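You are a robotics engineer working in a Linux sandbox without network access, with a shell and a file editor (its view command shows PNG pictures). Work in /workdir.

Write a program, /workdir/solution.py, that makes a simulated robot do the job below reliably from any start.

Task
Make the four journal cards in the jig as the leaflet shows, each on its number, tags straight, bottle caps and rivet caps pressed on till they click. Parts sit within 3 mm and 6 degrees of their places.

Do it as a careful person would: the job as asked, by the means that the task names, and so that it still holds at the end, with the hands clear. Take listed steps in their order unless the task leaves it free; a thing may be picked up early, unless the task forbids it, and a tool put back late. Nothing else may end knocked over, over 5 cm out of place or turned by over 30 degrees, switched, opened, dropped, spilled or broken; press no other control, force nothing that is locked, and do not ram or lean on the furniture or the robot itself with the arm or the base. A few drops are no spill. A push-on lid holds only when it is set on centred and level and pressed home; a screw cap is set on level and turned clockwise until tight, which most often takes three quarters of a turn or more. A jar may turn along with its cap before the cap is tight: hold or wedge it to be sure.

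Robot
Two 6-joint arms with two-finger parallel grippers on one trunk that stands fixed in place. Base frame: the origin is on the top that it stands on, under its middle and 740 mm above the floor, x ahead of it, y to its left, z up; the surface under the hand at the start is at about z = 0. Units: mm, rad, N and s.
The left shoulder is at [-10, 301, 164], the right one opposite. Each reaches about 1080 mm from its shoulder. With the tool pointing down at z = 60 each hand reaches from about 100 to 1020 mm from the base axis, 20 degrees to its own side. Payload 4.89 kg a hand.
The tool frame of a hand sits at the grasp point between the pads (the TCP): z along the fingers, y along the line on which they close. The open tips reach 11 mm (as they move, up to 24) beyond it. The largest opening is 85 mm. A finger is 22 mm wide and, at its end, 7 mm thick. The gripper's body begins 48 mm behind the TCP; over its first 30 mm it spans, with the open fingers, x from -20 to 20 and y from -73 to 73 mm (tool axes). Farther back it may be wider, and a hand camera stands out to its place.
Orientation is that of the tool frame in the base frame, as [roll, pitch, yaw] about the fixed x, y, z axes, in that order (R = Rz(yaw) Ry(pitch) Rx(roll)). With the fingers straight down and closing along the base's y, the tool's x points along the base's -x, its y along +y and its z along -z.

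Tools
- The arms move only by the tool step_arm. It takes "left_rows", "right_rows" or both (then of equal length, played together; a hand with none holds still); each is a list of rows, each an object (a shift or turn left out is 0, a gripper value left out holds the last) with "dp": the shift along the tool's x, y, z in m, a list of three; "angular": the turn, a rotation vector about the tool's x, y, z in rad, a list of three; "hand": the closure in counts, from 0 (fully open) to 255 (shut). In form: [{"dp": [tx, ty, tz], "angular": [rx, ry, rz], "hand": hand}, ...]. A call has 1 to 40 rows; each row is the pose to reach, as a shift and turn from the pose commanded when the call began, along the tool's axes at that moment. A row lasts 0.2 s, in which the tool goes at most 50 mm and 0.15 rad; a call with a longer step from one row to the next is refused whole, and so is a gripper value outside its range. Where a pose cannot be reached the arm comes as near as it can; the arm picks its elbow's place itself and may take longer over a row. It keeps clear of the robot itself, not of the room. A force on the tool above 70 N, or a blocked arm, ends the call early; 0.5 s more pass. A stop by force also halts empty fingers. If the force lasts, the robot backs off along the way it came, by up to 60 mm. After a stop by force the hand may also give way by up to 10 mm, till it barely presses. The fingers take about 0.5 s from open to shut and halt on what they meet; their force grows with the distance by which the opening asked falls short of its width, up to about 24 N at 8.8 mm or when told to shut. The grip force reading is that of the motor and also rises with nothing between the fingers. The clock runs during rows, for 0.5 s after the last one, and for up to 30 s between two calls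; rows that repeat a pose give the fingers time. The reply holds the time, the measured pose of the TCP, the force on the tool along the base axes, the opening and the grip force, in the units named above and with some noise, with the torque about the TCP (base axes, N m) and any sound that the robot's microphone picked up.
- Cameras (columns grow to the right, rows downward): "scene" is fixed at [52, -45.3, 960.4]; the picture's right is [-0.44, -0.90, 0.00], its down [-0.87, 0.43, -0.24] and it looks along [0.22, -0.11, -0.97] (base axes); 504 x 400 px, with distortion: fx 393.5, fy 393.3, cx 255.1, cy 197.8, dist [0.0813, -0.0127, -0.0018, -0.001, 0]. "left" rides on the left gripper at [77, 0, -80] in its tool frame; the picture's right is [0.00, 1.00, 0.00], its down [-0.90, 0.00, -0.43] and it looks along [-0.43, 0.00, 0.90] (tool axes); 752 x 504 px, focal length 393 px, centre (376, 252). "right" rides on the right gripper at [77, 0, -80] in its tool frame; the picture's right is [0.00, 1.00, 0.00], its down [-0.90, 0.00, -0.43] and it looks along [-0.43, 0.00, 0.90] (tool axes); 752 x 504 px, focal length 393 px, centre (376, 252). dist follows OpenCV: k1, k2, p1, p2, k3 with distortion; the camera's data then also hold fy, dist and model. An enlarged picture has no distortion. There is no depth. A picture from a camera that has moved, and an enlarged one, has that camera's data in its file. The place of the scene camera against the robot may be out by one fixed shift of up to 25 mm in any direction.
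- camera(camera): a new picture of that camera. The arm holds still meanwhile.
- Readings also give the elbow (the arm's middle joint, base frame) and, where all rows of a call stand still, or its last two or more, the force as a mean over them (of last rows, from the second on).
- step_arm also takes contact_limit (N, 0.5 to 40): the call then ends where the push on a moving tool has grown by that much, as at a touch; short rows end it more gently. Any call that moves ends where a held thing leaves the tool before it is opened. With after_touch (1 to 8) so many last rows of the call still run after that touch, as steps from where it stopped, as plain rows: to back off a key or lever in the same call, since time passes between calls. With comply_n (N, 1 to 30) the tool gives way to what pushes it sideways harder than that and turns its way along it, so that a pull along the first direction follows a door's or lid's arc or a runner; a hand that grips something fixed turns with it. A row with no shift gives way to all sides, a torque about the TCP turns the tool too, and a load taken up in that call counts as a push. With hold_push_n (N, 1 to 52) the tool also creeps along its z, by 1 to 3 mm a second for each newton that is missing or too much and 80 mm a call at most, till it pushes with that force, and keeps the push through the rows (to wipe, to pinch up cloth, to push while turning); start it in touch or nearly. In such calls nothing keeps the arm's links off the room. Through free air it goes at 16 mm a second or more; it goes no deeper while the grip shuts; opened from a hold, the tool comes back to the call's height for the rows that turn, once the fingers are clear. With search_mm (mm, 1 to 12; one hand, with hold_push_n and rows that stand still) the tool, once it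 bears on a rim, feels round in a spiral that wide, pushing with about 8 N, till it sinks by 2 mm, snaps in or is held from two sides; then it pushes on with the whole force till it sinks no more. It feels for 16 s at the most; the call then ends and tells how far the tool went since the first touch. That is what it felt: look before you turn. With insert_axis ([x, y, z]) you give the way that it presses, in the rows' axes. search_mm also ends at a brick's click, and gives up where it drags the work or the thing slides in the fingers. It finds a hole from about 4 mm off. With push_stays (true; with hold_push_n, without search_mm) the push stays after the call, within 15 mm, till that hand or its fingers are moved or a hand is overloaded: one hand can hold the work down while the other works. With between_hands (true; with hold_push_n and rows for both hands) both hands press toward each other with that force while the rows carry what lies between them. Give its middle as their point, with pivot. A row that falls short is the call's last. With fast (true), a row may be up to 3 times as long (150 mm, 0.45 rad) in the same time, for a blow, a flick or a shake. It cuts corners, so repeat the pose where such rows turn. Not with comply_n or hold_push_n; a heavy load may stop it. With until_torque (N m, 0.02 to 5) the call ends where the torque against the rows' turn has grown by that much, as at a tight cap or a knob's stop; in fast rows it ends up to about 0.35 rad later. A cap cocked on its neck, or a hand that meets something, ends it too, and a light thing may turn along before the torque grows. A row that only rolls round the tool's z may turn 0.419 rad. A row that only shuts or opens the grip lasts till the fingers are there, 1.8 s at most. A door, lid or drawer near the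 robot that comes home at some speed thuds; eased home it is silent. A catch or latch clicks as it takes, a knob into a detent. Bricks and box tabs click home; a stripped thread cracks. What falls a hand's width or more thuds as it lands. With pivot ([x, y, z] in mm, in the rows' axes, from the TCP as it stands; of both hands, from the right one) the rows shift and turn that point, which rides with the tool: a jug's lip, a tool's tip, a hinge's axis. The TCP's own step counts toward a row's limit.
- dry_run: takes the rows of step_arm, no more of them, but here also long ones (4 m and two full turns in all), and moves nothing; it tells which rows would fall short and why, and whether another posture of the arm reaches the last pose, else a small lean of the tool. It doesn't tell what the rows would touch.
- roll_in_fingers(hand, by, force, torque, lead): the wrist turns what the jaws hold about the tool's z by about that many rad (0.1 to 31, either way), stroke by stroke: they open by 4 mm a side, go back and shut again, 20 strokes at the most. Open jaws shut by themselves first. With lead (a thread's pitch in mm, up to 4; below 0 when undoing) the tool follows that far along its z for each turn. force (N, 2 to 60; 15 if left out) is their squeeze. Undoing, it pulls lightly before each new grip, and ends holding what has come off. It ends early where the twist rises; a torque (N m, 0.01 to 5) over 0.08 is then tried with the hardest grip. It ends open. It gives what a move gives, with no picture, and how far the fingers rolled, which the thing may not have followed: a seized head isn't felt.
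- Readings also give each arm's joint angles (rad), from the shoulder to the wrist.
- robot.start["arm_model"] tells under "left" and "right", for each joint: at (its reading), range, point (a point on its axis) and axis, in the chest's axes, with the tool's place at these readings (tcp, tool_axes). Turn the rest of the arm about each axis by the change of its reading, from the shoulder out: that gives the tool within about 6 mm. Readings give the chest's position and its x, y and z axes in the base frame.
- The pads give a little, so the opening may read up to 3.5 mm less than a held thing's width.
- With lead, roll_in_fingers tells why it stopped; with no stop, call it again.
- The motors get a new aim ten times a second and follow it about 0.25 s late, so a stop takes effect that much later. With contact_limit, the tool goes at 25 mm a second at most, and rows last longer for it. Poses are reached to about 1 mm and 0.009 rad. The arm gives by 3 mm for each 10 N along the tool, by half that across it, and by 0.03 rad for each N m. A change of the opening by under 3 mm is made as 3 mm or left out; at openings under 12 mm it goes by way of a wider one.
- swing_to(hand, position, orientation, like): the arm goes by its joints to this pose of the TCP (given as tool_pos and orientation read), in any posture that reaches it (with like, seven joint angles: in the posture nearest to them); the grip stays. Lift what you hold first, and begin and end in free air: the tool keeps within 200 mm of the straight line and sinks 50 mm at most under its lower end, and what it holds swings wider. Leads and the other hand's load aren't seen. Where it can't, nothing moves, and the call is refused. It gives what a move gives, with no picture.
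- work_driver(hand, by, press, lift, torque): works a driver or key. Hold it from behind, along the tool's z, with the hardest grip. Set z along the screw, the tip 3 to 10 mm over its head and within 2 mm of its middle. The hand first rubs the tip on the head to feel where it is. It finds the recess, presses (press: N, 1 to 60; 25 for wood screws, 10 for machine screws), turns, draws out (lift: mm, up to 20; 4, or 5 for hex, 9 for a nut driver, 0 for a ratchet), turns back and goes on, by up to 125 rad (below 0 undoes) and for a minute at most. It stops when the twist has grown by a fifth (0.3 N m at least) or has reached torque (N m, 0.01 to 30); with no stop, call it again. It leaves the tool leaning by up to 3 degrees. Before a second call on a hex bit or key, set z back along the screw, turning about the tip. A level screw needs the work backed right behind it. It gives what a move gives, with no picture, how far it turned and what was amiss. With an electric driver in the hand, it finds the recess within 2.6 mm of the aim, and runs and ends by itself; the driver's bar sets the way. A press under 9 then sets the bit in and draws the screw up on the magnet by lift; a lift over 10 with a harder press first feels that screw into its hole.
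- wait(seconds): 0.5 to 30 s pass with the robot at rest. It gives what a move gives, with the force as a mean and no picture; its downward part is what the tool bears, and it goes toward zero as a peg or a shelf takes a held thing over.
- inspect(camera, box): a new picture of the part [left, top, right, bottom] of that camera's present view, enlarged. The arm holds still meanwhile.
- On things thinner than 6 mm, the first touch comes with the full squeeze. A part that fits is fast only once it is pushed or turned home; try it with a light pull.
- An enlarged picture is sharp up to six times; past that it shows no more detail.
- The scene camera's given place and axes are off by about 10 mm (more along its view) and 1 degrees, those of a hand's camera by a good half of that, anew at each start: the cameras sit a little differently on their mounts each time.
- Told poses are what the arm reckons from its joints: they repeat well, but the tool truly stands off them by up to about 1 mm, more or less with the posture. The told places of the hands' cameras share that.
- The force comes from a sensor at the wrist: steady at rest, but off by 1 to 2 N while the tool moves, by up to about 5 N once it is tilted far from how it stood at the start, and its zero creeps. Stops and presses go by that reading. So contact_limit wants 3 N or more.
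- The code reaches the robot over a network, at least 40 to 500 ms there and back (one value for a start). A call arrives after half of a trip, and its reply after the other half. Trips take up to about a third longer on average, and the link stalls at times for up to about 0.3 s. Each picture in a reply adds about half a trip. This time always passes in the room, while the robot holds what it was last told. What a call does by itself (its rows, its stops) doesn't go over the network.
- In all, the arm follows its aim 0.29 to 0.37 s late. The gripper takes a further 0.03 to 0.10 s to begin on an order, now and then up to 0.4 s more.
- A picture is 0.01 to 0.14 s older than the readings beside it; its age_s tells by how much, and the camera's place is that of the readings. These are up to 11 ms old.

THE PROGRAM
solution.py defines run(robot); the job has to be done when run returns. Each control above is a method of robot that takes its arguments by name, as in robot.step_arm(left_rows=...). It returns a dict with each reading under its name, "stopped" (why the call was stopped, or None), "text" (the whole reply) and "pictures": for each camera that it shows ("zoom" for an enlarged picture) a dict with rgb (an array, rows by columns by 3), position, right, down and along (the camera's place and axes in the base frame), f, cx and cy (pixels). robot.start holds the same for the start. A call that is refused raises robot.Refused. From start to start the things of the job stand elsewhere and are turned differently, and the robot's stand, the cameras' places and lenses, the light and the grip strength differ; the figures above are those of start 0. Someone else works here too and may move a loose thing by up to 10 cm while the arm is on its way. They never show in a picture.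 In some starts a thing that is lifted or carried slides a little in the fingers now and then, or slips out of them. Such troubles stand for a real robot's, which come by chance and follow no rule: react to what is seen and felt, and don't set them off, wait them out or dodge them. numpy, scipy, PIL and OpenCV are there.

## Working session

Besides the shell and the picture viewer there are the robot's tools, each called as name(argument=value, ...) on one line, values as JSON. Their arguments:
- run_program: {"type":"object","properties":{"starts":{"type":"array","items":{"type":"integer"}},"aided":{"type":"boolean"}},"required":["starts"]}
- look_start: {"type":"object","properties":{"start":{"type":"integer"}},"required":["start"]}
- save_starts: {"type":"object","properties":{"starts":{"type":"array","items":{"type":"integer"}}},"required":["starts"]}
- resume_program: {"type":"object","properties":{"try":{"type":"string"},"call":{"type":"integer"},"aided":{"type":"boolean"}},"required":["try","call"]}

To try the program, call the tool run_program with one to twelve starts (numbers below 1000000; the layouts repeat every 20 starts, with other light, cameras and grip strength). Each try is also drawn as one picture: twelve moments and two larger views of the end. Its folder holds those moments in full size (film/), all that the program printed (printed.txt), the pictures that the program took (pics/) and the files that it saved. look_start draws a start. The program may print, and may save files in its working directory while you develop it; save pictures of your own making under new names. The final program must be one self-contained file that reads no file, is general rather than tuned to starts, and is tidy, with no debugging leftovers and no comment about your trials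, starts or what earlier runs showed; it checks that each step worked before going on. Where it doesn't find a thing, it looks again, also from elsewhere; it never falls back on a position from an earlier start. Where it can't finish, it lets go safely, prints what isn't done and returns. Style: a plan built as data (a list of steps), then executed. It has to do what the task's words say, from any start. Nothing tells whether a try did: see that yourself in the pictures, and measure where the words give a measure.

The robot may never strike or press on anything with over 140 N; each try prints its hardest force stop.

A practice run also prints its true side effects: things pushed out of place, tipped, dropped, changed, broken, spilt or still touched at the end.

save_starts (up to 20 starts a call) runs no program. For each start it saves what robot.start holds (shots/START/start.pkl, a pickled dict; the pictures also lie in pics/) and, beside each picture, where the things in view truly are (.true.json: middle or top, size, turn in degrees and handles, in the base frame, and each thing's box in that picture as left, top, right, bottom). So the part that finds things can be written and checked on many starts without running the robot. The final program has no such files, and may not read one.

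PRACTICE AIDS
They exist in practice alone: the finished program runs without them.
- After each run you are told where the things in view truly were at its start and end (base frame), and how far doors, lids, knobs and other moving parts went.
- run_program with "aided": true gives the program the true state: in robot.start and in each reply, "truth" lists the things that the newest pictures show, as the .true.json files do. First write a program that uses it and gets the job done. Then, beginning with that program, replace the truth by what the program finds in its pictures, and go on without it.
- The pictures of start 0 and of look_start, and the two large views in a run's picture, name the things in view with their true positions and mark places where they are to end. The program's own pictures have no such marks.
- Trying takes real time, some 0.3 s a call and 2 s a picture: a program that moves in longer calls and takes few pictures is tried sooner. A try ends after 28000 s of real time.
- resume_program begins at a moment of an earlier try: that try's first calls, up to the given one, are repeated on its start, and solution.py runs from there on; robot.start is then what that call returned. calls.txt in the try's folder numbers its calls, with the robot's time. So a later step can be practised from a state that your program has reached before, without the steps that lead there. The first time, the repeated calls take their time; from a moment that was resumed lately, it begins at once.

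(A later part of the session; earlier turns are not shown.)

View /workdir/tmp/a.png

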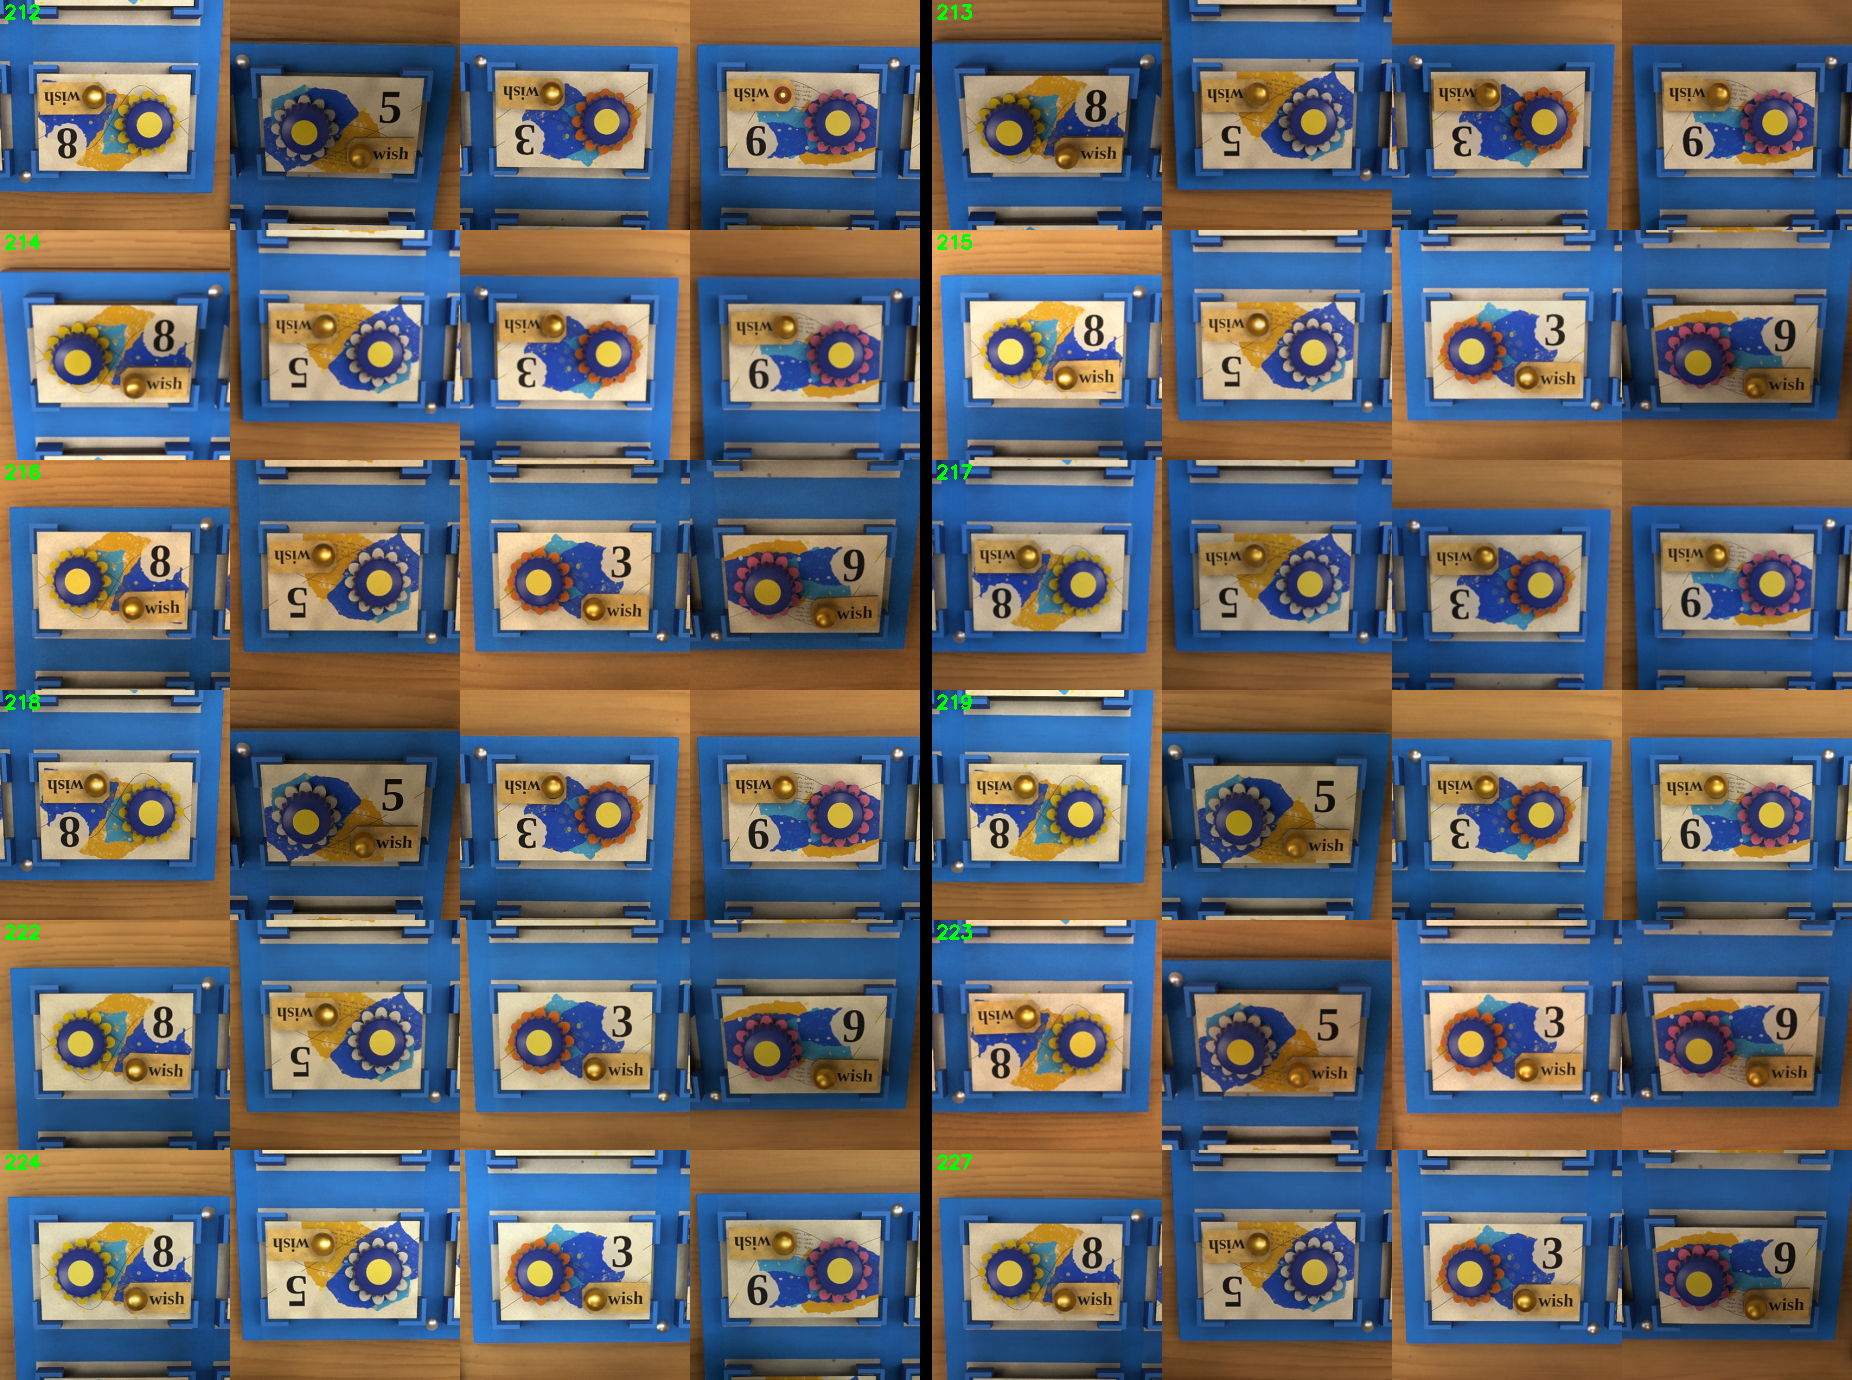

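```bash
cd /workdir && cat src/a_head.py src/b_kit.py src/d_room.py src/hh_plan.py
```

```text
"""Assemble four journal cards in their jig with a two-armed robot.

Lengths are in mm, angles in rad, forces in N; places are in the base frame.
"""
import itertools
from contextlib import suppress
from dataclasses import dataclass, field, replace

import cv2
import numpy as np
from scipy import ndimage, optimize
from scipy.sparse.csgraph import dijkstra
from scipy.spatial.distance import cdist
from scipy.spatial.transform import Rotation

UP = np.array([0.0, 0.0, 1.0])
DEG = np.pi / 180


class Trouble(Exception):
    """A step did not go as planned."""


class Dropped(Trouble):
    """A carried part has left the fingers."""


class Missing(Trouble):
    """A part is nowhere to be seen."""


SETBACKS = Trouble, ValueError, cv2.error       # the last two come of fits that have too little to go on


# ---------------------------------------------------------------- geometry

def rot(vector):
    return Rotation.from_rotvec(vector).as_matrix()


def rotvec(matrix):
    return Rotation.from_matrix(matrix).as_rotvec()


def turn(yaw):
    c, s = np.cos(yaw), np.sin(yaw)
    return np.array([[c, -s, 0.0], [s, c, 0.0], [0.0, 0.0, 1.0]])


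def wrap(angle, period=2 * np.pi):
    return (angle + period / 2) % period - period / 2


def at_height(point, z):
    return np.array([point[0], point[1], z], float)


def spun(angle):
    return Pose.flat(0, 0, 0, angle)


def pointing(yaw, lean=0.0):
    """Tool axes for fingers down, the camera behind the heading yaw, leaning ahead."""
    return turn(yaw) @ rot([0, -lean, 0]) @ np.diag([-1.0, 1.0, -1.0])


@dataclass
class Pose:
    p: np.ndarray
    R: np.ndarray = field(default_factory=lambda: np.eye(3))

    @staticmethod
    def flat(x, y, z, yaw=0.0):
        return Pose(np.array([x, y, z], float), turn(yaw))

    @property
    def yaw(self):
        return np.arctan2(self.R[1, 0], self.R[0, 0])

    @property
    def tilt(self):
        return np.arccos(np.clip(self.R[2, 2], -1, 1))

    def __matmul__(self, other):
        if isinstance(other, Pose):
            return Pose(self.p + self.R @ other.p, self.R @ other.R)
        return np.asarray(other, float) @ self.R.T + self.p

    def inverse(self):
        return Pose(-self.R.T @ self.p, self.R.T)

    def shifted(self, by):
        return Pose(self.p + by, self.R)

    def toward(self, other, share):
        return Pose(self.p + share * (other.p - self.p),
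                    self.R @ rot(share * rotvec(self.R.T @ other.R)))

    def spun_toward(self, other, period):
        """This pose spun about its own z, by whole periods or freely if there is none, to be like another."""
        twist = other.R.T @ self.R
        spin = np.arctan2(twist[0, 1] - twist[1, 0], twist[0, 0] + twist[1, 1])
        return self @ spun(spin - wrap(spin, period) if period else spin)

    def apart(self, other):
        """Distance and angle to another pose."""
        return np.linalg.norm(other.p - self.p), np.linalg.norm(rotvec(self.R.T @ other.R))


# ---------------------------------------------------------------- the kit

def ring(radius, z, x=0.0, count=48):
    """Edge points (place, direction) anticlockwise round a level circle."""
    angles = np.arange(count) * 2 * np.pi / count
    c, s = np.cos(angles), np.sin(angles)
    return np.stack([x + radius * c, radius * s, z + 0 * c, -s, c, 0 * c], axis=1)


def loop(corners, z, step):
    """Edge points along a level polygon whose corners run anticlockwise."""
    points = []
    corners = np.array(corners, float)
    for one, two in zip(corners, np.roll(corners, -1, axis=0)):
        length = np.linalg.norm(two - one)
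        count = max(1, round(length / step))
        along = (two - one) / length
        points += [[*(one + (k + 0.5) / count * (two - one)), z, *along, 0] for k in range(count)]
    return np.array(points)


def petals(z):
    """Edge points round a daisy's twelve petals."""
    t = np.linspace(-80, 80, 11) * DEG
    place = np.stack([14.2 + 4.8 * np.cos(t), 3.33 * np.sin(t), z + 0 * t], axis=1)
    along = np.stack([-4.8 * np.sin(t), 3.33 * np.cos(t), 0 * t], axis=1)
    along /= np.linalg.norm(along, axis=1, keepdims=True)
    return np.vstack([np.hstack([place @ turn(a).T, along @ turn(a).T]) for a in np.arange(12) * 30 * DEG])


@dataclass(eq=False)
class Kind:
    """The shape of a sort of thing; its frame sits in the middle of its foot."""
    name: str
    size: tuple
    marks: np.ndarray       # edges on its top
    rims: np.ndarray        # stacked outlines, of which the outermost one shows
    period: float           # the turn after which its edges look the same; 0 if round
    round: bool = False
    tilts: tuple = (0.0,)   # at which it can rest on a level surface
    back: 'Kind' = None     # how it looks upside down, if it can also rest that way

    @property
    def faces(self):
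        return [self, self.back] if self.back else [self]

    @property
    def restings(self):
        return self.tilts + (np.pi,) * bool(self.back)

    @property
    def radius(self):
        return self.size[0] / 2 if self.round else np.hypot(*self.size[:2]) / 2

    @property
    def height(self):
        return self.size[2]

    def stance(self, tilt):
        """Its pose when it is tilted by this angle and rests with its middle over the origin."""
        axes = rot([0, tilt, 0])
        return Pose(-np.array([axes[0, 2] * self.height / 2, 0, (self.rims[..., :3] @ axes[2]).min()]), axes)


def slab(name, size, step=2.0, corners=None, marks=(), period=np.pi):
    x, y, z = size[0] / 2, size[1] / 2, size[2]
    corners = corners or [(x, y), (-x, y), (-x, -y), (x, -y)]
    top = loop(corners, z, step)
    return Kind(name, size, np.vstack([top, *marks]), np.array([top, loop(corners, 0, step)]), period)


def lathed(name, size, profile, marks, tilts=(0.0,)):
    rims = np.array([ring(r, z) for r, z in profile])
    return Kind(name, size, marks, rims, 0, True, tilts)


TAG_HOLE = -12.0
PLATE = slab('jig', (236, 180, 12), 4)
POCKET = slab('pocket', (70, 40, 8))
REST = slab('card rest', (208, 268, 9), 4)
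BOARD = slab('daisy board', (171, 270, 9), 4)
CARD = slab('card', (88, 56, 3))
TAG = slab('tag', (38, 18, 3), 1, [(19, 9), (-15, 9), (-19, 5), (-19, -5), (-15, -9), (19, -9)],
           [ring(5, 3, TAG_HOLE, 24), ring(3, 3, TAG_HOLE, 16)], 2 * np.pi)
DAISY = Kind('daisy', (38, 38, 3), np.vstack([petals(3), ring(3, 3, count=16)]),
             np.array([petals(3), petals(0)]), 30 * DEG, True)
CAP_PROFILE = [(14.6, 0), (14.5, 2.5), (13.6, 5.8), (12.7, 7.3), (10.5, 7.9)]
CAP = lathed('bottle cap', (29, 29, 8), CAP_PROFILE, ring(7.1, 8.4))
CAP.back = lathed(CAP.name, CAP.size, [(r, 8 - z) for r, z in CAP_PROFILE],
                  np.vstack([ring(14.4, 8), ring(3.5, 8, count=20)]))
TAG.back = replace(TAG)
RIVET = lathed('rivet cap', (13, 13, 10), [(6.5, 0), (6.5, 7), (5.5, 9), (3, 10)],
               np.empty((0, 6)), (0.0, np.pi / 2, np.pi / 2 + np.arctan(0.5), np.pi))

STANDS = {REST: {CARD: list(itertools.product((-56, 56), (-92.5, -6.5))),
                 TAG: list(itertools.product((-45, 45), (61.5, 111.5)))},
          BOARD: {DAISY: [(-58, y) for y in (-102, -34, 34, 102)],
                  CAP: [(8, y) for y in (-102, -34, 34, 102)]}}
POCKET_PLACES = [(-55, 46), (55, 46), (-55, -46), (55, -46)]
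POCKETS = Kind('pockets', (180, 132, 8), np.vstack([POCKET.marks + [x, y, 0, 0, 0, 0] for x, y in POCKET_PLACES]),
               np.hstack([POCKET.rims + [x, y, 0, 0, 0, 0] for x, y in POCKET_PLACES]), np.pi)
DAISY_POST, TAG_POST = (-20.0, 0.0), (11.0, -15.0)
POST_SIZE = (5, 5, 8)
GUIDE_HEIGHT = 13.0
LEAFLET_WIDTH, LEAFLET_LENGTH, LEAFLET_SLOPE = 420.0, 297.0, 57 * DEG

POCKET_DIGIT, CARD_DIGIT = ((0, 0), (7.25, 11.35)), ((27, 11.7), (5.45, 8.7))
DIGITS = {
    3: '+#####+. #+..###. #....##+ ....+##+ ....###. ..####.. '
       '...+###. .....### .....### #....### #...+##+ ######+.',
    5: '+######. +######. +#...... ++...... +#...... +######. '
       '.....### .....### .....### #....### #...+##+ ######+.',
    8: '.+####+. +##..##+ ###..### ###..### +##..##+ .+####+. '
       '+##..##. ###..### ##+..+## ##+..### ###..### .#####+.',
    9: '.+####.. +##..##. ###..### ###..### ###..### ###..### '
       '.####### .....### .....### ++...##+ ++..+##. +####+..'}
DAISY_COLOURS = {'white': (1.0, 1.0, 1.0), 'yellow': (1.0, 0.85, 0.15),
                 'orange': (1.0, 0.47, 0.12), 'pink': (1.0, 0.48, 0.65)}


@dataclass(eq=False)
class Thing:
    kind: Kind
    pose: Pose
    label: object = None    # a card's or pocket's number, a daisy's colour
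    rough: bool = False     # whether its height and tilt are mere guesses
    put_off: int = 0        # how often it could not be got at

    def __str__(self):
        return self.kind.name if self.label is None else f'{self.kind.name} {self.label}'

    @property
    def top(self):
        return self.pose @ [0, 0, self.kind.height]

    @property
    def middle(self):
        return self.pose @ [0, 0, self.kind.height / 2]


# ---------------------------------------------------------------- obstacles

@dataclass(eq=False)
class Solid:
    """A box or upright cylinder; its pose sits in the middle of its foot."""
    pose: Pose
    size: tuple
    round: bool = False


def block(low, high):
    low, high = np.array(low, float), np.array(high, float)
    return Solid(Pose(at_height((low + high) / 2, low[2])), high - low)


def solids_of(thing):
    """The solids that a thing is made of."""
    pose, kind = thing.pose, thing.kind
    solids = [Solid(pose, kind.size, kind.round)]
    if kind is CARD:
        solids += [Solid(pose @ Pose.flat(*post, CARD.height), POST_SIZE, True) for post in (DAISY_POST, TAG_POST)]
    if kind is POCKET:
        for sx, sy in itertools.product((-1, 1), repeat=2):
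            solids += [Solid(pose @ Pose.flat(sx * 40.4, sy * 30.3, 0), (15.8, 3.6, GUIDE_HEIGHT)),
                       Solid(pose @ Pose.flat(sx * 46.4, sy * 24.3, 0), (3.8, 15.6, GUIDE_HEIGHT))]
    return solids


def beyond(one, two):
    """The signed distance from a square corner, given those from its two faces."""
    return np.sqrt(np.maximum(one, 0) ** 2 + np.maximum(two, 0) ** 2) + np.minimum(np.maximum(one, two), 0)


class Obstacles:
    """Distances to a set of solids and balls."""

    def __init__(self, solids, balls=None):
        axes, half = np.array([s.pose.R for s in solids]), np.array([s.size for s in solids], float) / 2
        middles = np.array([s.pose @ [0, 0, s.size[2] / 2] for s in solids])
        self.axes = axes.transpose(2, 0, 1).astype(np.float32)
        self.origin = np.einsum('sj,sjk->ks', middles, axes)[..., None].astype(np.float32)
        self.bend = (half[:, :1] * [[s.round] for s in solids]).astype(np.float32)
        self.half = half.T[..., None].astype(np.float32)
        self.balls = balls

    def distance(self, points):
        x, y, z = np.abs(self.axes @ points.T.astype(np.float32) - self.origin) - self.half
        solid = beyond(beyond(x + self.bend, y + self.bend) - self.bend, z).min(axis=0)
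        return np.minimum(solid, (cdist(points, self.balls[0]) - self.balls[1]).min(axis=1)) if self.balls else solid


# ---------------------------------------------------------------- choosing hand and hold

@dataclass
class Place:
    """Somewhere to set a part down."""
    pose: Pose
    cost: float = 0.0
    room: float = 0.0       # for the fingertips below it
    loose: float = 0.0      # how far above it the part comes to rest
    drop: float = 7.0       # from how high the part may be let go
    onward: dict = field(default_factory=dict)      # the costs of tipping it further from there, by its tilt


@dataclass
class Grasp:
    cost: float
    hand: Hand = None
    hold: Hold = None
    goal: Pose = None       # the part's pose in the frame of its seat; None if it is laid down on the way
    picking: float = np.inf     # the share of the cost that comes of getting at the part
    haul: np.ndarray = None     # if it is not lifted: the way along which the shut fingertips drag it


class Planner:
    """Finds the ways in which the arms can get at the parts."""

    def __init__(self, cell):
        self.cell = cell
        self.bases = np.array([hand.arm.base for hand in cell.hands]), 170      # balls in which no part is left
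        self.tried = []         # tool poses from which parts have been taken
        self.bumped = []        # tool poses in which the fingers could not come down or close
        self.blocked = []       # spots where there was no room to lay a part down
        self.hauls = []         # where parts have been dragged from, and which way

    @staticmethod
    def fingering(hold, tools, obstacles):
        """The cost of closing the fingers on a part in each of these poses; infinite where they do not fit."""
        balls = np.vstack([hand_balls(gap)[1] for gap in (hold.opening, hold.width)])
        distances = obstacles.distance(np.vstack([tool @ balls[:, :3] for tool in tools]))
        room = (distances.reshape(len(tools), -1) - balls[:, 3]).min(axis=1)
        if hold.grounded:
            return np.where(room > -1, 6 * (room > 2.5), np.inf)
        return np.where(room > 0.5, 3 * np.maximum(0, 1.8 - room), np.inf)

    def wariness(self, tool):
        """The cost of a pose that is like those tried before, or like those in which the fingers met something."""
        repeats = sum(np.dot(tool.apart(other), [1, 30]) < 12 for other in self.tried)
        bumps = sum(tool.apart(other)[0] < 15 and abs(tool.R[:, 1] @ other.R[:, 1]) > 0.9 for other in self.bumped)
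        return 1.5 * repeats + 3 * bumps

    def strain(self, hand, tools, gaps, without):
        """The cost of working in each of these poses; infinite where the arm does not fit."""
        obstacles = self.cell.obstacles(hand, self.cell.near(tools[0].p, 260, without))
        room = np.full((2, len(tools)), np.inf)
        for gap, lift, share in [(gap, 2, 0) for gap in gaps] + [(gaps[0], LIFT, share) for share in (0, 0.35, 0.9)]:
            open_yet = np.flatnonzero((room[0] > 1) & (room[1] > -4))
            if len(open_yet):
                poses = [tools[k].shifted(lift * UP + share * (hovering(tools[k]).p - tools[k].p)) for k in open_yet]
                room[:, open_yet] = np.minimum(room[:, open_yet], hand.clearance(poses, gap, obstacles))
        fingers, rest = room
        cost = 3 * np.maximum(0, 2 - fingers) + np.maximum(0, 24 - rest) / 8 + 2 * np.maximum(0, -rest)
        return np.where((fingers > 1) & (rest > -4), cost + (hand is not self.cell.active) / 2, np.inf)

    def onward(self, part, place, tilt):
        """For each spin, the cost of getting at a part that lies tilted at a place, so as to tip it toward upright."""
        if tilt not in place.onward:
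            holds = [hold for hold in HOLDS[part.kind]
                     if hold.before == tilt > hold.after and hold.grounded != bool(place.room)]
            poses = [place.pose @ spin @ part.kind.stance(tilt) for spin in HANDLING[part.kind].spins]
            costs = np.min([self.strain(hand, [pose @ hold.tool for pose in poses], (hold.opening,), part)
                            for hold in holds[:4] for hand in self.cell.hands if hand.aligned], axis=0)
            place.onward[tilt] = np.minimum(costs.min() if tilt == np.pi else costs, 15)
        return place.onward[tilt]

    def setting(self, hand, part, hold, place):
        """The tool poses that set a held part down at a place, one for each spin, and their costs."""
        down = part.kind.stance(hold.after) @ spun(-hold.spin) @ hold.tool
        lift = max(place.loose, tips_below(down, hold.width, -place.room))
        tools = [place.pose @ spin @ down.shifted(lift * UP) for spin in HANDLING[part.kind].spins]
        if lift > place.drop or place.room and 0 < hold.after < np.pi:
            return tools, np.full(len(tools), np.inf)
        costs = place.cost + self.strain(hand, tools, (hold.width + RELEASE,), part)
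        return tools, costs + (self.onward(part, place, hold.after) if hold.after >= np.pi / 2 else 0)

    def best(self, part, places, limit, direct):
        """The cheapest grasp, under a limit, that gets a part to one of these places."""
        way, best = HANDLING[part.kind], Grasp(limit)
        spins, weight = way.spins, 2 if direct else 1
        resting = min(part.kind.restings, key=lambda tilt: abs(tilt - part.pose.tilt))
        obstacles = Obstacles(self.cell.near(part.pose.p, 110, part))
        for hold in HOLDS[part.kind]:
            if weight * hold.cost + min(place.cost for place in places) >= best.cost:
                break
            if hold.before != resting or direct and resting:
                continue
            picks = [part.pose @ spin @ hold.tool for spin in spins]
            closing = weight * hold.cost + self.fingering(hold, picks, obstacles)
            if closing.min() >= best.cost:
                continue
            closing += [self.wariness(tool) for tool in picks]
            for hand in (hand for hand in self.cell.hands if hand.aligned):
                picking = closing + self.strain(hand, picks, (hold.opening, hold.width), part)
                for place in places:
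                    if picking.min() + place.cost >= best.cost:
                        break
                    puts, putting = self.setting(hand, part, hold, place)
                    first, last = (np.nan_to_num([hand.arm.joints(tool)[5] for tool in tools])
                                   for tools in (picks, puts))
                    costs = ((picking + 0.1 * np.abs(first - hand.angles[5]))[:, None] + putting
                             + 0.1 * np.abs(first[:, None] - last) - way.loyalty * np.eye(len(spins)))
                    i, j = np.unravel_index(costs.argmin(), costs.shape)
                    if costs[i, j] < best.cost:
                        chosen = replace(hold, tool=spins[i] @ hold.tool, spin=hold.spin + spins[i].yaw)
                        goal = spins[j] @ spins[i].inverse() if direct else None
                        best = Grasp(costs[i, j], hand, chosen, goal, picking[i])
        return best

    def direct(self, part, seat, limit):
        way = HANDLING[part.kind]
        return self.best(part, [Place(seat, 0, way.room, way.loose, way.engaged - 1.2)], limit, True)

    def spots(self, part, seat):
        """Free places from which a part could go on to its seat, the best first."""
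        cell, kind = self.cell, part.kind
        spots = [Place(pose @ spun(angle), room=7) for other, pose in cell.stands if other is kind
                 for angle in ((0,) if kind.round else (0, np.pi))]
        grid = [Pose.flat(x, seat.p[1] + y, 0, -np.pi / 2) for x in range(150, 490, 20) for y in range(-240, 300, 30)]
        others = Obstacles([*cell.tall, *cell.solids(part)[1:]], self.bases)
        room = others.distance(np.array([pose.p + 4 * UP for pose in grid])) - kind.radius
        for pose in sorted(itertools.compress(grid, room > 22), key=lambda pose: np.linalg.norm(pose.p - seat.p)):
            if all(np.linalg.norm(pose.p - spot.pose.p) > 90 for spot in spots if not spot.room):
                spots.append(Place(pose))
        taken = [(thing.pose.p, min(thing.kind.radius, 25)) for thing in cell.loose if thing is not part]
        taken += [(point, 0) for point in self.blocked]
        spots = [spot for spot in spots if all(np.hypot(*(spot.pose.p - point)[:2]) > radius + min(kind.radius, 25) + 5
                                               for point, radius in taken)]
        for spot in spots:
            spot.cost = self.direct(Thing(kind, spot.pose), seat, 6 if kind is RIVET else 30).cost
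        return sorted(spots, key=lambda spot: spot.cost)

    def outlets(self, part):
        """The ways along which a part can slide to where it lies flat and is easy to get at, with their costs."""
        cell, rim = self.cell, part.pose @ part.kind.rims[[0, -1], ::2, :3].reshape(-1, 3)
        foot = at_height(part.middle, rim[:, 2].min())
        solids = cell.near(foot, 200, part)
        below = [solid for solid in solids if solid.pose.p[2] + solid.size[2] < foot[2] + 2] or [TABLE]
        floor, others = Obstacles(below), Obstacles([*cell.tall, *(s for s in solids if s not in below)], self.bases)
        headings = np.arange(8) * np.pi / 4 if part.kind.round else part.pose.yaw + np.array([0, np.pi])
        axes = [pointing(heading, lean * DEG) for heading in headings for lean in (0, 12, 24)]
        needed, outlets = np.minimum(2, others.distance(rim) - 0.7), []
        for direction in (turn(angle * DEG)[:, 0] for angle in range(0, 360, 15)):
            repeats = sum(np.linalg.norm(start - foot) < 15 and way @ direction > 0.7 * np.linalg.norm(way)
                          for start, way in self.hauls)
            for length in (20, 40, 60, 80, 100, 120):
                if any((others.distance(rim + (length - back) * direction) < needed).any() for back in range(0, 20, 4)):
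                    break
                way = length * direction
                shadow = (rim + way) * [1, 1, 0] + foot[2] * UP
                overhang = floor.distance(shadow) > 2
                free = others.distance(shadow + UP).min()
                askew = overhang.any() != overhang.all() or free < 3
                tips = foot + way + 3 * UP
                tools = [Pose(tips - tip_reach(0) * R[:, 2] + PAD_WIDTH / 2 * abs(R[2, 0]) * UP, R) for R in axes]
                gaps = HANDLING[part.kind].width + 8,
                cost = min(self.strain(hand, tools, gaps, part).min() for hand in cell.hands if hand.aligned)
                cost = min(cost, 12) + length / 40 + max(0, 20 - free) / 3
                outlets.append((cost + 6 * askew + 4 * overhang.any() + 6 * repeats, way))
        return sorted(outlets, key=lambda outlet: outlet[0])[:12]

    def touches(self, hand, part, ways):
        """Steep poses that put the lowest edge of the shut fingertips on a part and have room along these ways."""
        highest = (part.pose @ part.kind.rims[..., :3])[..., 2].max()
        top = at_height(part.middle, min(highest, part.middle[2] + part.kind.height / 2 / abs(np.cos(part.pose.tilt))))
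        tips = np.array(list(itertools.product((-11, 11), (-PAD_THICKNESS, PAD_THICKNESS), [tip_reach(0)])))
        obstacles = self.cell.obstacles(hand, self.cell.near(top, 260, part) + solids_of(part)[1:])
        dice = np.random.default_rng(len(self.tried))
        angles = dice.uniform([-np.pi, 0, -np.pi], [np.pi, LEANS[-1], np.pi], (1200, 3))
        for spread in (0.2, 0.1, 0.05, 0.0):
            tools = []
            angles[:, 1] = np.clip(angles[:, 1], 0, LEANS[-1])
            for heading, lean, roll in angles:
                axes = pointing(heading, lean) @ turn(roll)
                weights = np.exp(-tips @ axes[2] / 1.5)
                tools.append(Pose(top - axes @ np.average(tips, axis=0, weights=weights), axes))
            fingers, rest = np.min([hand.clearance([tool.shifted(way + 2 * UP) for tool in tools], 0, obstacles)
                                    for way in ways], axis=0)
            order = np.argsort(5 * angles[:, 1] - np.minimum(np.minimum(8 * fingers, rest), 25))[:30]
            angles = np.repeat(angles[order], 10, axis=0) + dice.normal(0, spread, (300, 3))
        return [tools[k] for k in order]

    def haul(self, part):
        """The grasp in which the shut fingertips press on a part in a nook and drag it out."""
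        best, outlets = Grasp(np.inf), self.outlets(part)
        for hand in (hand for hand in self.cell.hands if hand.aligned and outlets):
            touches = [tool for shares in ((0,), (0, 0.5, 1))
                       for tool in self.touches(hand, part, np.outer(shares, outlets[0][1]))]
            for cost, way in outlets:
                tools = [tool.shifted(-1.5 * way / np.linalg.norm(way)) for tool in touches]
                costs = cost + np.max([self.strain(hand, [tool.shifted(share * way) for tool in tools], (0,), part)
                                       for share in (0, 0.3, 0.6, 1)], axis=0)
                if costs.min() < best.cost:
                    hold = Hold(part.pose.inverse() @ tools[costs.argmin()], part.pose.tilt, part.pose.tilt, False, 0)
                    best = Grasp(costs.min(), hand, hold, haul=way)
        return best

    def choose(self, part, seat):
        """The grasp that takes a part to its seat or, if that is awkward, to a spot on the way."""
        way = HANDLING[part.kind]
        grasp = self.direct(part, seat, way.detour + 6)
        if grasp.hand is None:
            spots = self.spots(part, seat)
            relay = self.best(part, spots, np.inf, False) if spots else Grasp(np.inf)
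            awkwardness = relay.picking - TILT_COST * part.pose.tilt
            if awkwardness > way.awkward:
                haul = self.haul(part)
                relay = haul if haul.cost + way.awkward / 2 < awkwardness else relay
            grasp = self.direct(part, seat, relay.cost + way.detour) if relay.haul is None else relay
            grasp = grasp if grasp.hand else relay
        if grasp.hand is None:
            part.rough, part.put_off = True, part.put_off + 1
            raise Trouble(f'neither hand can get at the {part}')
        return grasp

    def landing(self, hand, seat):
        """The tool pose in which the held part is best laid down."""
        options = [option for spot in self.spots(hand.load, seat)
                   for option in zip(*self.setting(hand, hand.load, hand.hold, spot)) if np.isfinite(option[1])]
        if not options:
            raise Trouble(f'there is no free spot for the {hand.load}')
        return min(options, key=lambda option: option[1] + 0.3 * hand.effort(option[0]))[0]

    def presser(self, part, seat):
        """The hand and the pose in which its shut fingertips rest on a cap that is home."""
        options = []
        for hand, lean in itertools.product(self.cell.hands, (0, 6, -6, 12, -12)):
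            axes = [pointing(heading * DEG, lean * DEG) for heading in range(0, 360, 15)]
            tools = [Pose(seat @ [0, 0, part.kind.height] - tip_reach(0) * R[:, 2], R) for R in axes]
            options += [(cost + abs(lean) + 0.3 * hand.effort(tool), hand, tool)
                        for cost, tool in zip(self.strain(hand, tools, (0,), part), tools) if np.isfinite(cost)]
        if not options:
            raise Trouble(f'neither hand can press the {part}')
        return min(options, key=lambda option: option[0])[1:]
```

```bash
cd /workdir && cat src/i_work.py
```

```text
# ---------------------------------------------------------------- the steps

RELEASE = 7.0
NUDGES = [(0.8, 0), (-0.8, 0), (0, 0.8), (0, -0.8)]
PRESS_FORCES = (20, 28, 36)
DRAG_PUSH = 4.5
ROUNDS, TURNS = 8, 3    # tries at a step in one turn, and the turns that it gets


@dataclass
class Step:
    """Put a part on the card with this number, or a card into its pocket."""
    kind: Kind
    number: int
    place: Pose             # in the frame of the card or pocket
    after: Kind = None      # what has to be on that card already
    label: object = None
    review: bool = False    # whether it has been done before, and is only made good if need be

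    def __str__(self):
        return f'card {self.number}' if self.kind is CARD else f'{self.kind.name} on card {self.number}'

    @property
    def key(self):
        return self.kind, self.number


def card_step(number, review=False):
    return Step(CARD, number, Pose.flat(0, 0, POCKET.height), label=number, review=review)


class Fitter:
    """Carries out steps in a surveyed cell."""

    def __init__(self, cell):
        self.cell, self.planner = cell, Planner(cell)
        self.last_seen = {}

    def base(self, step):
        return self.cell.pockets[step.number] if step.kind is CARD else self.cell.placed[CARD, step.number]

    def seat(self, step):
        return self.base(step).pose @ step.place

    def execute(self, plan):
        """Do the steps in their order; gives for each None or the reason why it is not done.

        A step that fails gets another turn after the others of its kind, whose parts may have been in the way.
        """
        faults = {}
        for _, steps in itertools.groupby(plan, key=lambda step: step.kind):
            for _ in range(TURNS):
                outcomes = [(step, self.perform(step)) for step in steps]
                faults.update((str(step), fault) for step, fault in outcomes)
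                steps = [step for step, fault in outcomes if fault and not isinstance(fault, Missing)]
        return faults

    def perform(self, step):
        """Do a step, trying again after mishaps; gives None or the reason why it is not done."""
        placed, review, reason = self.cell.placed, step.review, 'it could not be brought into a good hold'
        finish = {CAP: self.press, RIVET: self.press, TAG: self.straighten}.get(step.kind, lambda step: None)
        for _ in range(ROUNDS):
            for kind in (CARD, step.after) if step.after else ():
                if (kind, step.number) not in placed:
                    return f'the {kind.name} under it is missing'
            try:
                if step.key not in placed:
                    self.advance(step)
                elif review:
                    self.confirm(step)
                if step.key in placed:
                    return finish(step)
            except Missing as trouble:
                return trouble
            except SETBACKS as trouble:
                reason = trouble
                print(f'Mishap: {step} ({reason}).')
                at_card = step.after and np.hypot(*(self.cell.active.pose.p - self.seat(step).p)[:2]) < 50
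                self.free_hand(step)
                if at_card:
                    self.perform(card_step(step.number, review=True))
        return reason

    def advance(self, step):
        """Bring a part for a step to its seat or, failing that, to where it can be taken better."""
        part = self.find(step)
        grasp = self.approach(step, part)
        if self.seated(step, part):
            self.cell.loose.remove(part)
            self.cell.placed[step.key] = part
        elif grasp.haul is not None:
            self.drag(part, grasp)
        else:
            self.take(part, grasp)
            if grasp.goal is None:
                self.lay_down(grasp.hand, step)
            else:
                self.put(grasp.hand, step, grasp.goal)

    def free_hand(self, step):
        """After a mishap: lay a held part down, note where a dropped one fell, and lift the fingers."""
        hand = self.cell.active
        for _ in range(3):
            with suppress(*SETBACKS):
                if hand.load:
                    hand.check_grip()
                    self.lay_down(hand, step)
        if hand.load:
            part = self.let_go(hand)
            self.last_seen[part.kind, part.label] = part.pose.p
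        with suppress(Trouble):
            hand.rise()

    # ---- taking

    def find(self, step):
        """The nearest part for a step; one that has gone astray is looked for first."""
        seat, sort = self.seat(step).p, (step.kind, step.label)
        matches = [part for part in self.cell.loose if (part.kind, part.label) == sort]
        if not matches or sort in self.last_seen:
            stray = self.cell.search(*sort, self.last_seen.pop(sort, seat), everywhere=not matches)
            matches = [stray] if stray else matches
        if not matches:
            raise Missing(f'the {step.kind.name} cannot be found')
        return min(matches, key=lambda part: (part.put_off, np.linalg.norm(part.pose.p - seat)))

    def lose(self, part):
        self.cell.loose = [other for other in self.cell.loose if other is not part]
        self.last_seen[part.kind, part.label] = part.pose.p
        raise Trouble(f'the {part} is not where it was')

    def approach(self, step, part):
        """Hover over a part, ready to take it, and see exactly how it lies; gives the grasp."""
        cell = self.cell
        if part.rough and not cell.examine(part):
            self.lose(part)
        for _ in range(3):
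            if self.seated(step, part):
                return None
            before, grasp = part.pose, self.planner.choose(part, self.seat(step))
            self.planner.tried.append(part.pose @ grasp.hold.tool)
            shots = cell.view_twice(grasp.hand, part, self.planner.tried[-1], grasp.hold.opening)
            if not cell.locate(part, shots) or part.label != step.label:
                self.lose(part)
            if np.dot(part.pose.apart(before), [1, 30]) < 4:
                return grasp
            self.planner.tried.pop()
        raise Trouble(f'the {part} looks different each time')

    def pinch(self, hand, part, hold):
        """Come down over a part with open fingers and close them on it."""
        way, tool = HANDLING[part.kind], part.pose @ hold.tool
        above = tool.shifted(3 * UP)
        hand.settle(above.shifted(-(part.kind.height + 3) * tool.R[:, 2]))
        if hand.feel([above, tool.shifted(-4 * UP) if hold.grounded else tool], 4):
            if hand.pose.p[2] - tool.p[2] > 2.2:
                self.planner.bumped.append(tool)
                raise Trouble(f'the fingers met something on their way to the {part}')
            hand.play([hand.aim.shifted((tip_reach(hold.width) - tip_reach(hold.opening) - 0.4) * UP)] * 2)
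        hand.grip(hold.width - way.squeeze)
        if not -3 < hand.gap - hold.width < 2:
            hand.grip(hold.opening)
            self.planner.bumped.append(tool)
            raise Trouble(f'the fingers did not close squarely on the {part}')

    def take(self, part, grasp):
        hand = grasp.hand
        self.pinch(hand, part, grasp.hold)
        self.cell.loose.remove(part)
        hand.load, hand.hold = part, replace(grasp.hold, tool=part.pose.inverse() @ hand.pose)
        hand.rise()

    def drag(self, part, grasp):
        """Press lightly on a part with the shut fingertips and slide it along."""
        hand, tool = grasp.hand, part.pose @ grasp.hold.tool
        part.rough, slope = True, PAD_WIDTH / 2 * np.sin(part.pose.tilt)
        self.planner.hauls.append((part.middle, grasp.haul))
        hand.settle(tool.shifted((4 + slope) * UP))
        idle = hand.force[2]
        if not hand.feel([tool.shifted(-(5 + slope) * UP)], 4) or abs(hand.pose.p[2] - tool.p[2]) > 2.5 + slope:
            raise Trouble(f'the fingertips did not come down on the {part}')
        start, count = hand.pose.p, round(np.linalg.norm(grasp.haul) / 6)
        for _ in range(count):
            pressed = hand.aim.shifted(np.clip((hand.force[2] - idle - DRAG_PUSH) / STIFFNESS, -2.5, 2.5) * UP)
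            ahead = pressed.shifted(grasp.haul / count)
            if hand.play([pressed, pressed, *line(pressed, ahead, 4), ahead, ahead], contact_limit=12):
                break
        part.pose = part.pose.shifted(at_height(hand.pose.p - start, 0))
        hand.rise()

    # ---- putting

    def gauge(self, hand, shot):
        """Measure how the part sits in the fingers; gives how far over its seat the fingertips will stop it."""
        part, way, expected = hand.load, HANDLING[hand.load.kind], hand.carried
        starts, trials = [(0, LEVEL, 0), (0, TILTED, 0.09), (0, LOOSE, 0.18)], []
        if part.kind is RIVET:
            starts = [(shift, LEVEL, abs(shift) / 200) for shift in (0, 3, -3, 6, -6)]
        for shift, slack, doubt in starts:
            part.pose = expected.shifted(at_height(shift * hand.pose.R[:, 0], 0))
            trials.append((fit(part, [shot], slack, 5 if slack is LOOSE else 2.5) - doubt, part.pose))
        share, part.pose = max(trials, key=lambda trial: trial[0])
        if share > 0.35:
            hand.hold.tool = part.pose.inverse() @ hand.pose
        slid = np.linalg.norm((hand.pose.R.T @ (part.pose.p - expected.p))[::2])
        stop = tips_below(hand.pose, hand.hold.width, part.pose.p[2]) - way.room
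        if share < 0.35 or part.pose.tilt > 10 * DEG or stop > way.lead - 0.7 or part.kind is RIVET and slid > 2:
            raise Trouble(f'the {part} sits askew in the fingers')
        return stop

    def lower(self, hand, tool, lead, end):
        """Come straight down to a height over a pose, or till something is felt; gives the height reached."""
        hand.settle(tool.shifted((lead + 3) * UP))
        hand.feel([tool.shifted(end * UP)], 4.5, 0.8)
        return hand.pose.p[2] - tool.p[2]

    def let_go(self, hand):
        part, hand.load = hand.load, None
        part.pose = hand.carried
        hand.grip(hand.hold.width + RELEASE)
        return part

    def lay_down(self, hand, step):
        """Set the held part down on a free spot, to be taken afresh."""
        tool = self.planner.landing(hand, self.seat(step))
        self.cell.travel(hand, hovering(tool))
        if self.lower(hand, tool, 12, -6) > 10:
            self.planner.blocked.append(tool.p)
            raise Trouble(f'there is no room to lay the {hand.load} down')
        part = self.let_go(hand)
        part.rough, part.put_off = True, -1
        self.cell.loose.append(part)
        hand.rise()

    def put(self, hand, step, goal):
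        """Set the held part on its seat; a cap is let go just above where it would begin to click."""
        cell, way, base, earlier = self.cell, HANDLING[step.kind], self.base(step), self.seat(step)
        shots = cell.view_twice(hand, base, earlier @ goal @ hand.hold.tool)
        if not cell.pin_down(base, shots) and base.kind is CARD:
            raise Trouble(f'the {base} cannot be made out')
        shot = shots[-1]
        for offset in [(0, 0), (earlier.p - self.seat(step).p)[:2], *NUDGES]:
            engaged = max(way.engaged, self.gauge(hand, shot) + 0.5)
            held = hand.carried
            hold = hand.hold.tool if step.kind is CARD else Pose.flat(*held.p, held.yaw).inverse() @ hand.pose
            tool = (self.seat(step) @ goal @ hold).shifted([*offset, 0])
            hand.heard = ''
            if self.lower(hand, tool, way.lead, way.loose + 0.6 if way.loose else -1.5) < engaged:
                break
            hand.rise()
            shot = hand.shoot(frame(hand.load, hand.carried))
        else:
            raise Trouble(f'the {hand.load} does not go down into its place')
        part = cell.placed[step.key] = self.let_go(hand)
        part.pose = (self.seat(step) @ goal).shifted(way.loose * UP)
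        if not self.glance(hand, step):
            self.confirm(step)

    # ---- checking and finishing

    def seated(self, step, part, within=4.0):
        """Whether a part sits on its seat; a tag on its post may still have to be turned straight."""
        off = self.seat(step).inverse() @ part.pose
        pin, rim = np.array([TAG_HOLE * (part.kind is TAG), 0, 0]), part.kind.rims[..., :3]
        raised = (off @ rim - rim)[..., 2] - HANDLING[part.kind].loose / 2
        return (np.hypot(*(off @ pin - pin)[:2]) < within and np.abs(raised).max() < 2.6
                and abs(off.yaw) < {CARD: 4, TAG: 30}.get(part.kind, 360) * DEG and off.tilt < 8 * DEG)

    def glance(self, hand, step):
        """Lift the fingers off a part; tells whether it plainly sits on its seat."""
        part = self.cell.placed[step.key]
        hand.rise()
        share = fit(part, [hand.shoot(frame(part))], LEVEL, 2, self.cell.cover(part))
        return share > 0.55 and self.seated(step, part, 1.8)

    def confirm(self, step):
        """Look at a placed part from two sides; if it is off its seat, it counts as loose again."""
        cell, part = self.cell, self.cell.placed[step.key]
        found = cell.examine(part)
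        if found and self.seated(step, part):
            return
        del cell.placed[step.key]
        if not found:
            self.lose(part)
        cell.loose.append(part)
        part.put_off = -1
        raise Trouble(f'the {part} did not settle in its place')

    def straighten(self, step):
        """Turn a tag about its post till it lies straight; gives None once it does."""
        cell, part = self.cell, self.cell.placed[step.key]
        post = Pose.flat(TAG_HOLE, 0, 0)
        for tolerance in (3, 3.5, 4, 5):
            skew = wrap(self.seat(step).yaw - part.pose.yaw)
            if abs(skew) < tolerance * DEG:
                return None
            grasp = self.planner.best(part, [Place(self.seat(step))], np.inf, True)
            if grasp.hand is None:
                break
            hand = grasp.hand
            cell.travel(hand, hovering(part.pose @ grasp.hold.tool), grasp.hold.opening)
            self.pinch(hand, part, grasp.hold)
            swing = part.pose @ post @ spun(skew) @ (part.pose @ post).inverse()
            hand.play(line(hand.aim, swing @ hand.aim, 1) + [swing @ hand.aim] * 2)
            hand.grip(grasp.hold.width + RELEASE)
            part.pose = swing @ part.pose
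            if not self.glance(hand, step):
                self.confirm(step)
        return 'it is not straight'

    def press(self, step):
        """Press a cap home with the shut fingertips; gives None once it has clicked."""
        cell, part = self.cell, self.cell.placed[step.key]
        clicked = 'snap' in cell.active.heard
        hand, tool = self.planner.presser(part, self.seat(step))
        for force in PRESS_FORCES:
            hand.heard = ''
            cell.travel(hand, hovering(tool), 0)
            hand.settle(tool.shifted(5 * UP), 0.8)
            hand.feel([tool.shifted(-(3 + force / 2) * UP)], force)
            hand.rise()
            if clicked or 'snap' in hand.heard:
                part.pose, hand.heard = Pose(self.seat(step).p, part.pose.R), ''
                return None
        self.confirm(step)
        return 'it did not click'


NUMBERS = (8, 5, 3, 9)
COLOURS = ('yellow', 'white', 'orange', 'pink')
TAG_PLACE = Pose.flat(TAG_POST[0] - TAG_HOLE, TAG_POST[1], 3)
PLAN = [
    *(card_step(n) for n in NUMBERS),
    *(Step(DAISY, n, Pose.flat(*DAISY_POST, 3), CARD, colour) for n, colour in zip(NUMBERS, COLOURS)),
    *(Step(CAP, n, Pose.flat(*DAISY_POST, 6), DAISY) for n in NUMBERS),
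    *(Step(TAG, n, TAG_PLACE, CARD) for n in NUMBERS),
    *(Step(RIVET, n, Pose.flat(*TAG_POST, 6), TAG) for n in NUMBERS),
    *(step for n in NUMBERS for step in (card_step(n, review=True), Step(TAG, n, TAG_PLACE, CARD, review=True)))]


def run(robot):
    cell = Cell(robot)
    try:
        cell.survey()
        faults = Fitter(cell).execute(PLAN)
    except SETBACKS as trouble:
        faults = {'all four cards': trouble}
    with suppress(Trouble):
        cell.park(cell.active)
    for step, fault in faults.items():
        if fault:
            print(f'Not done: {step} ({fault}).')
    if not any(faults.values()):
        print('All four cards are made.')
```

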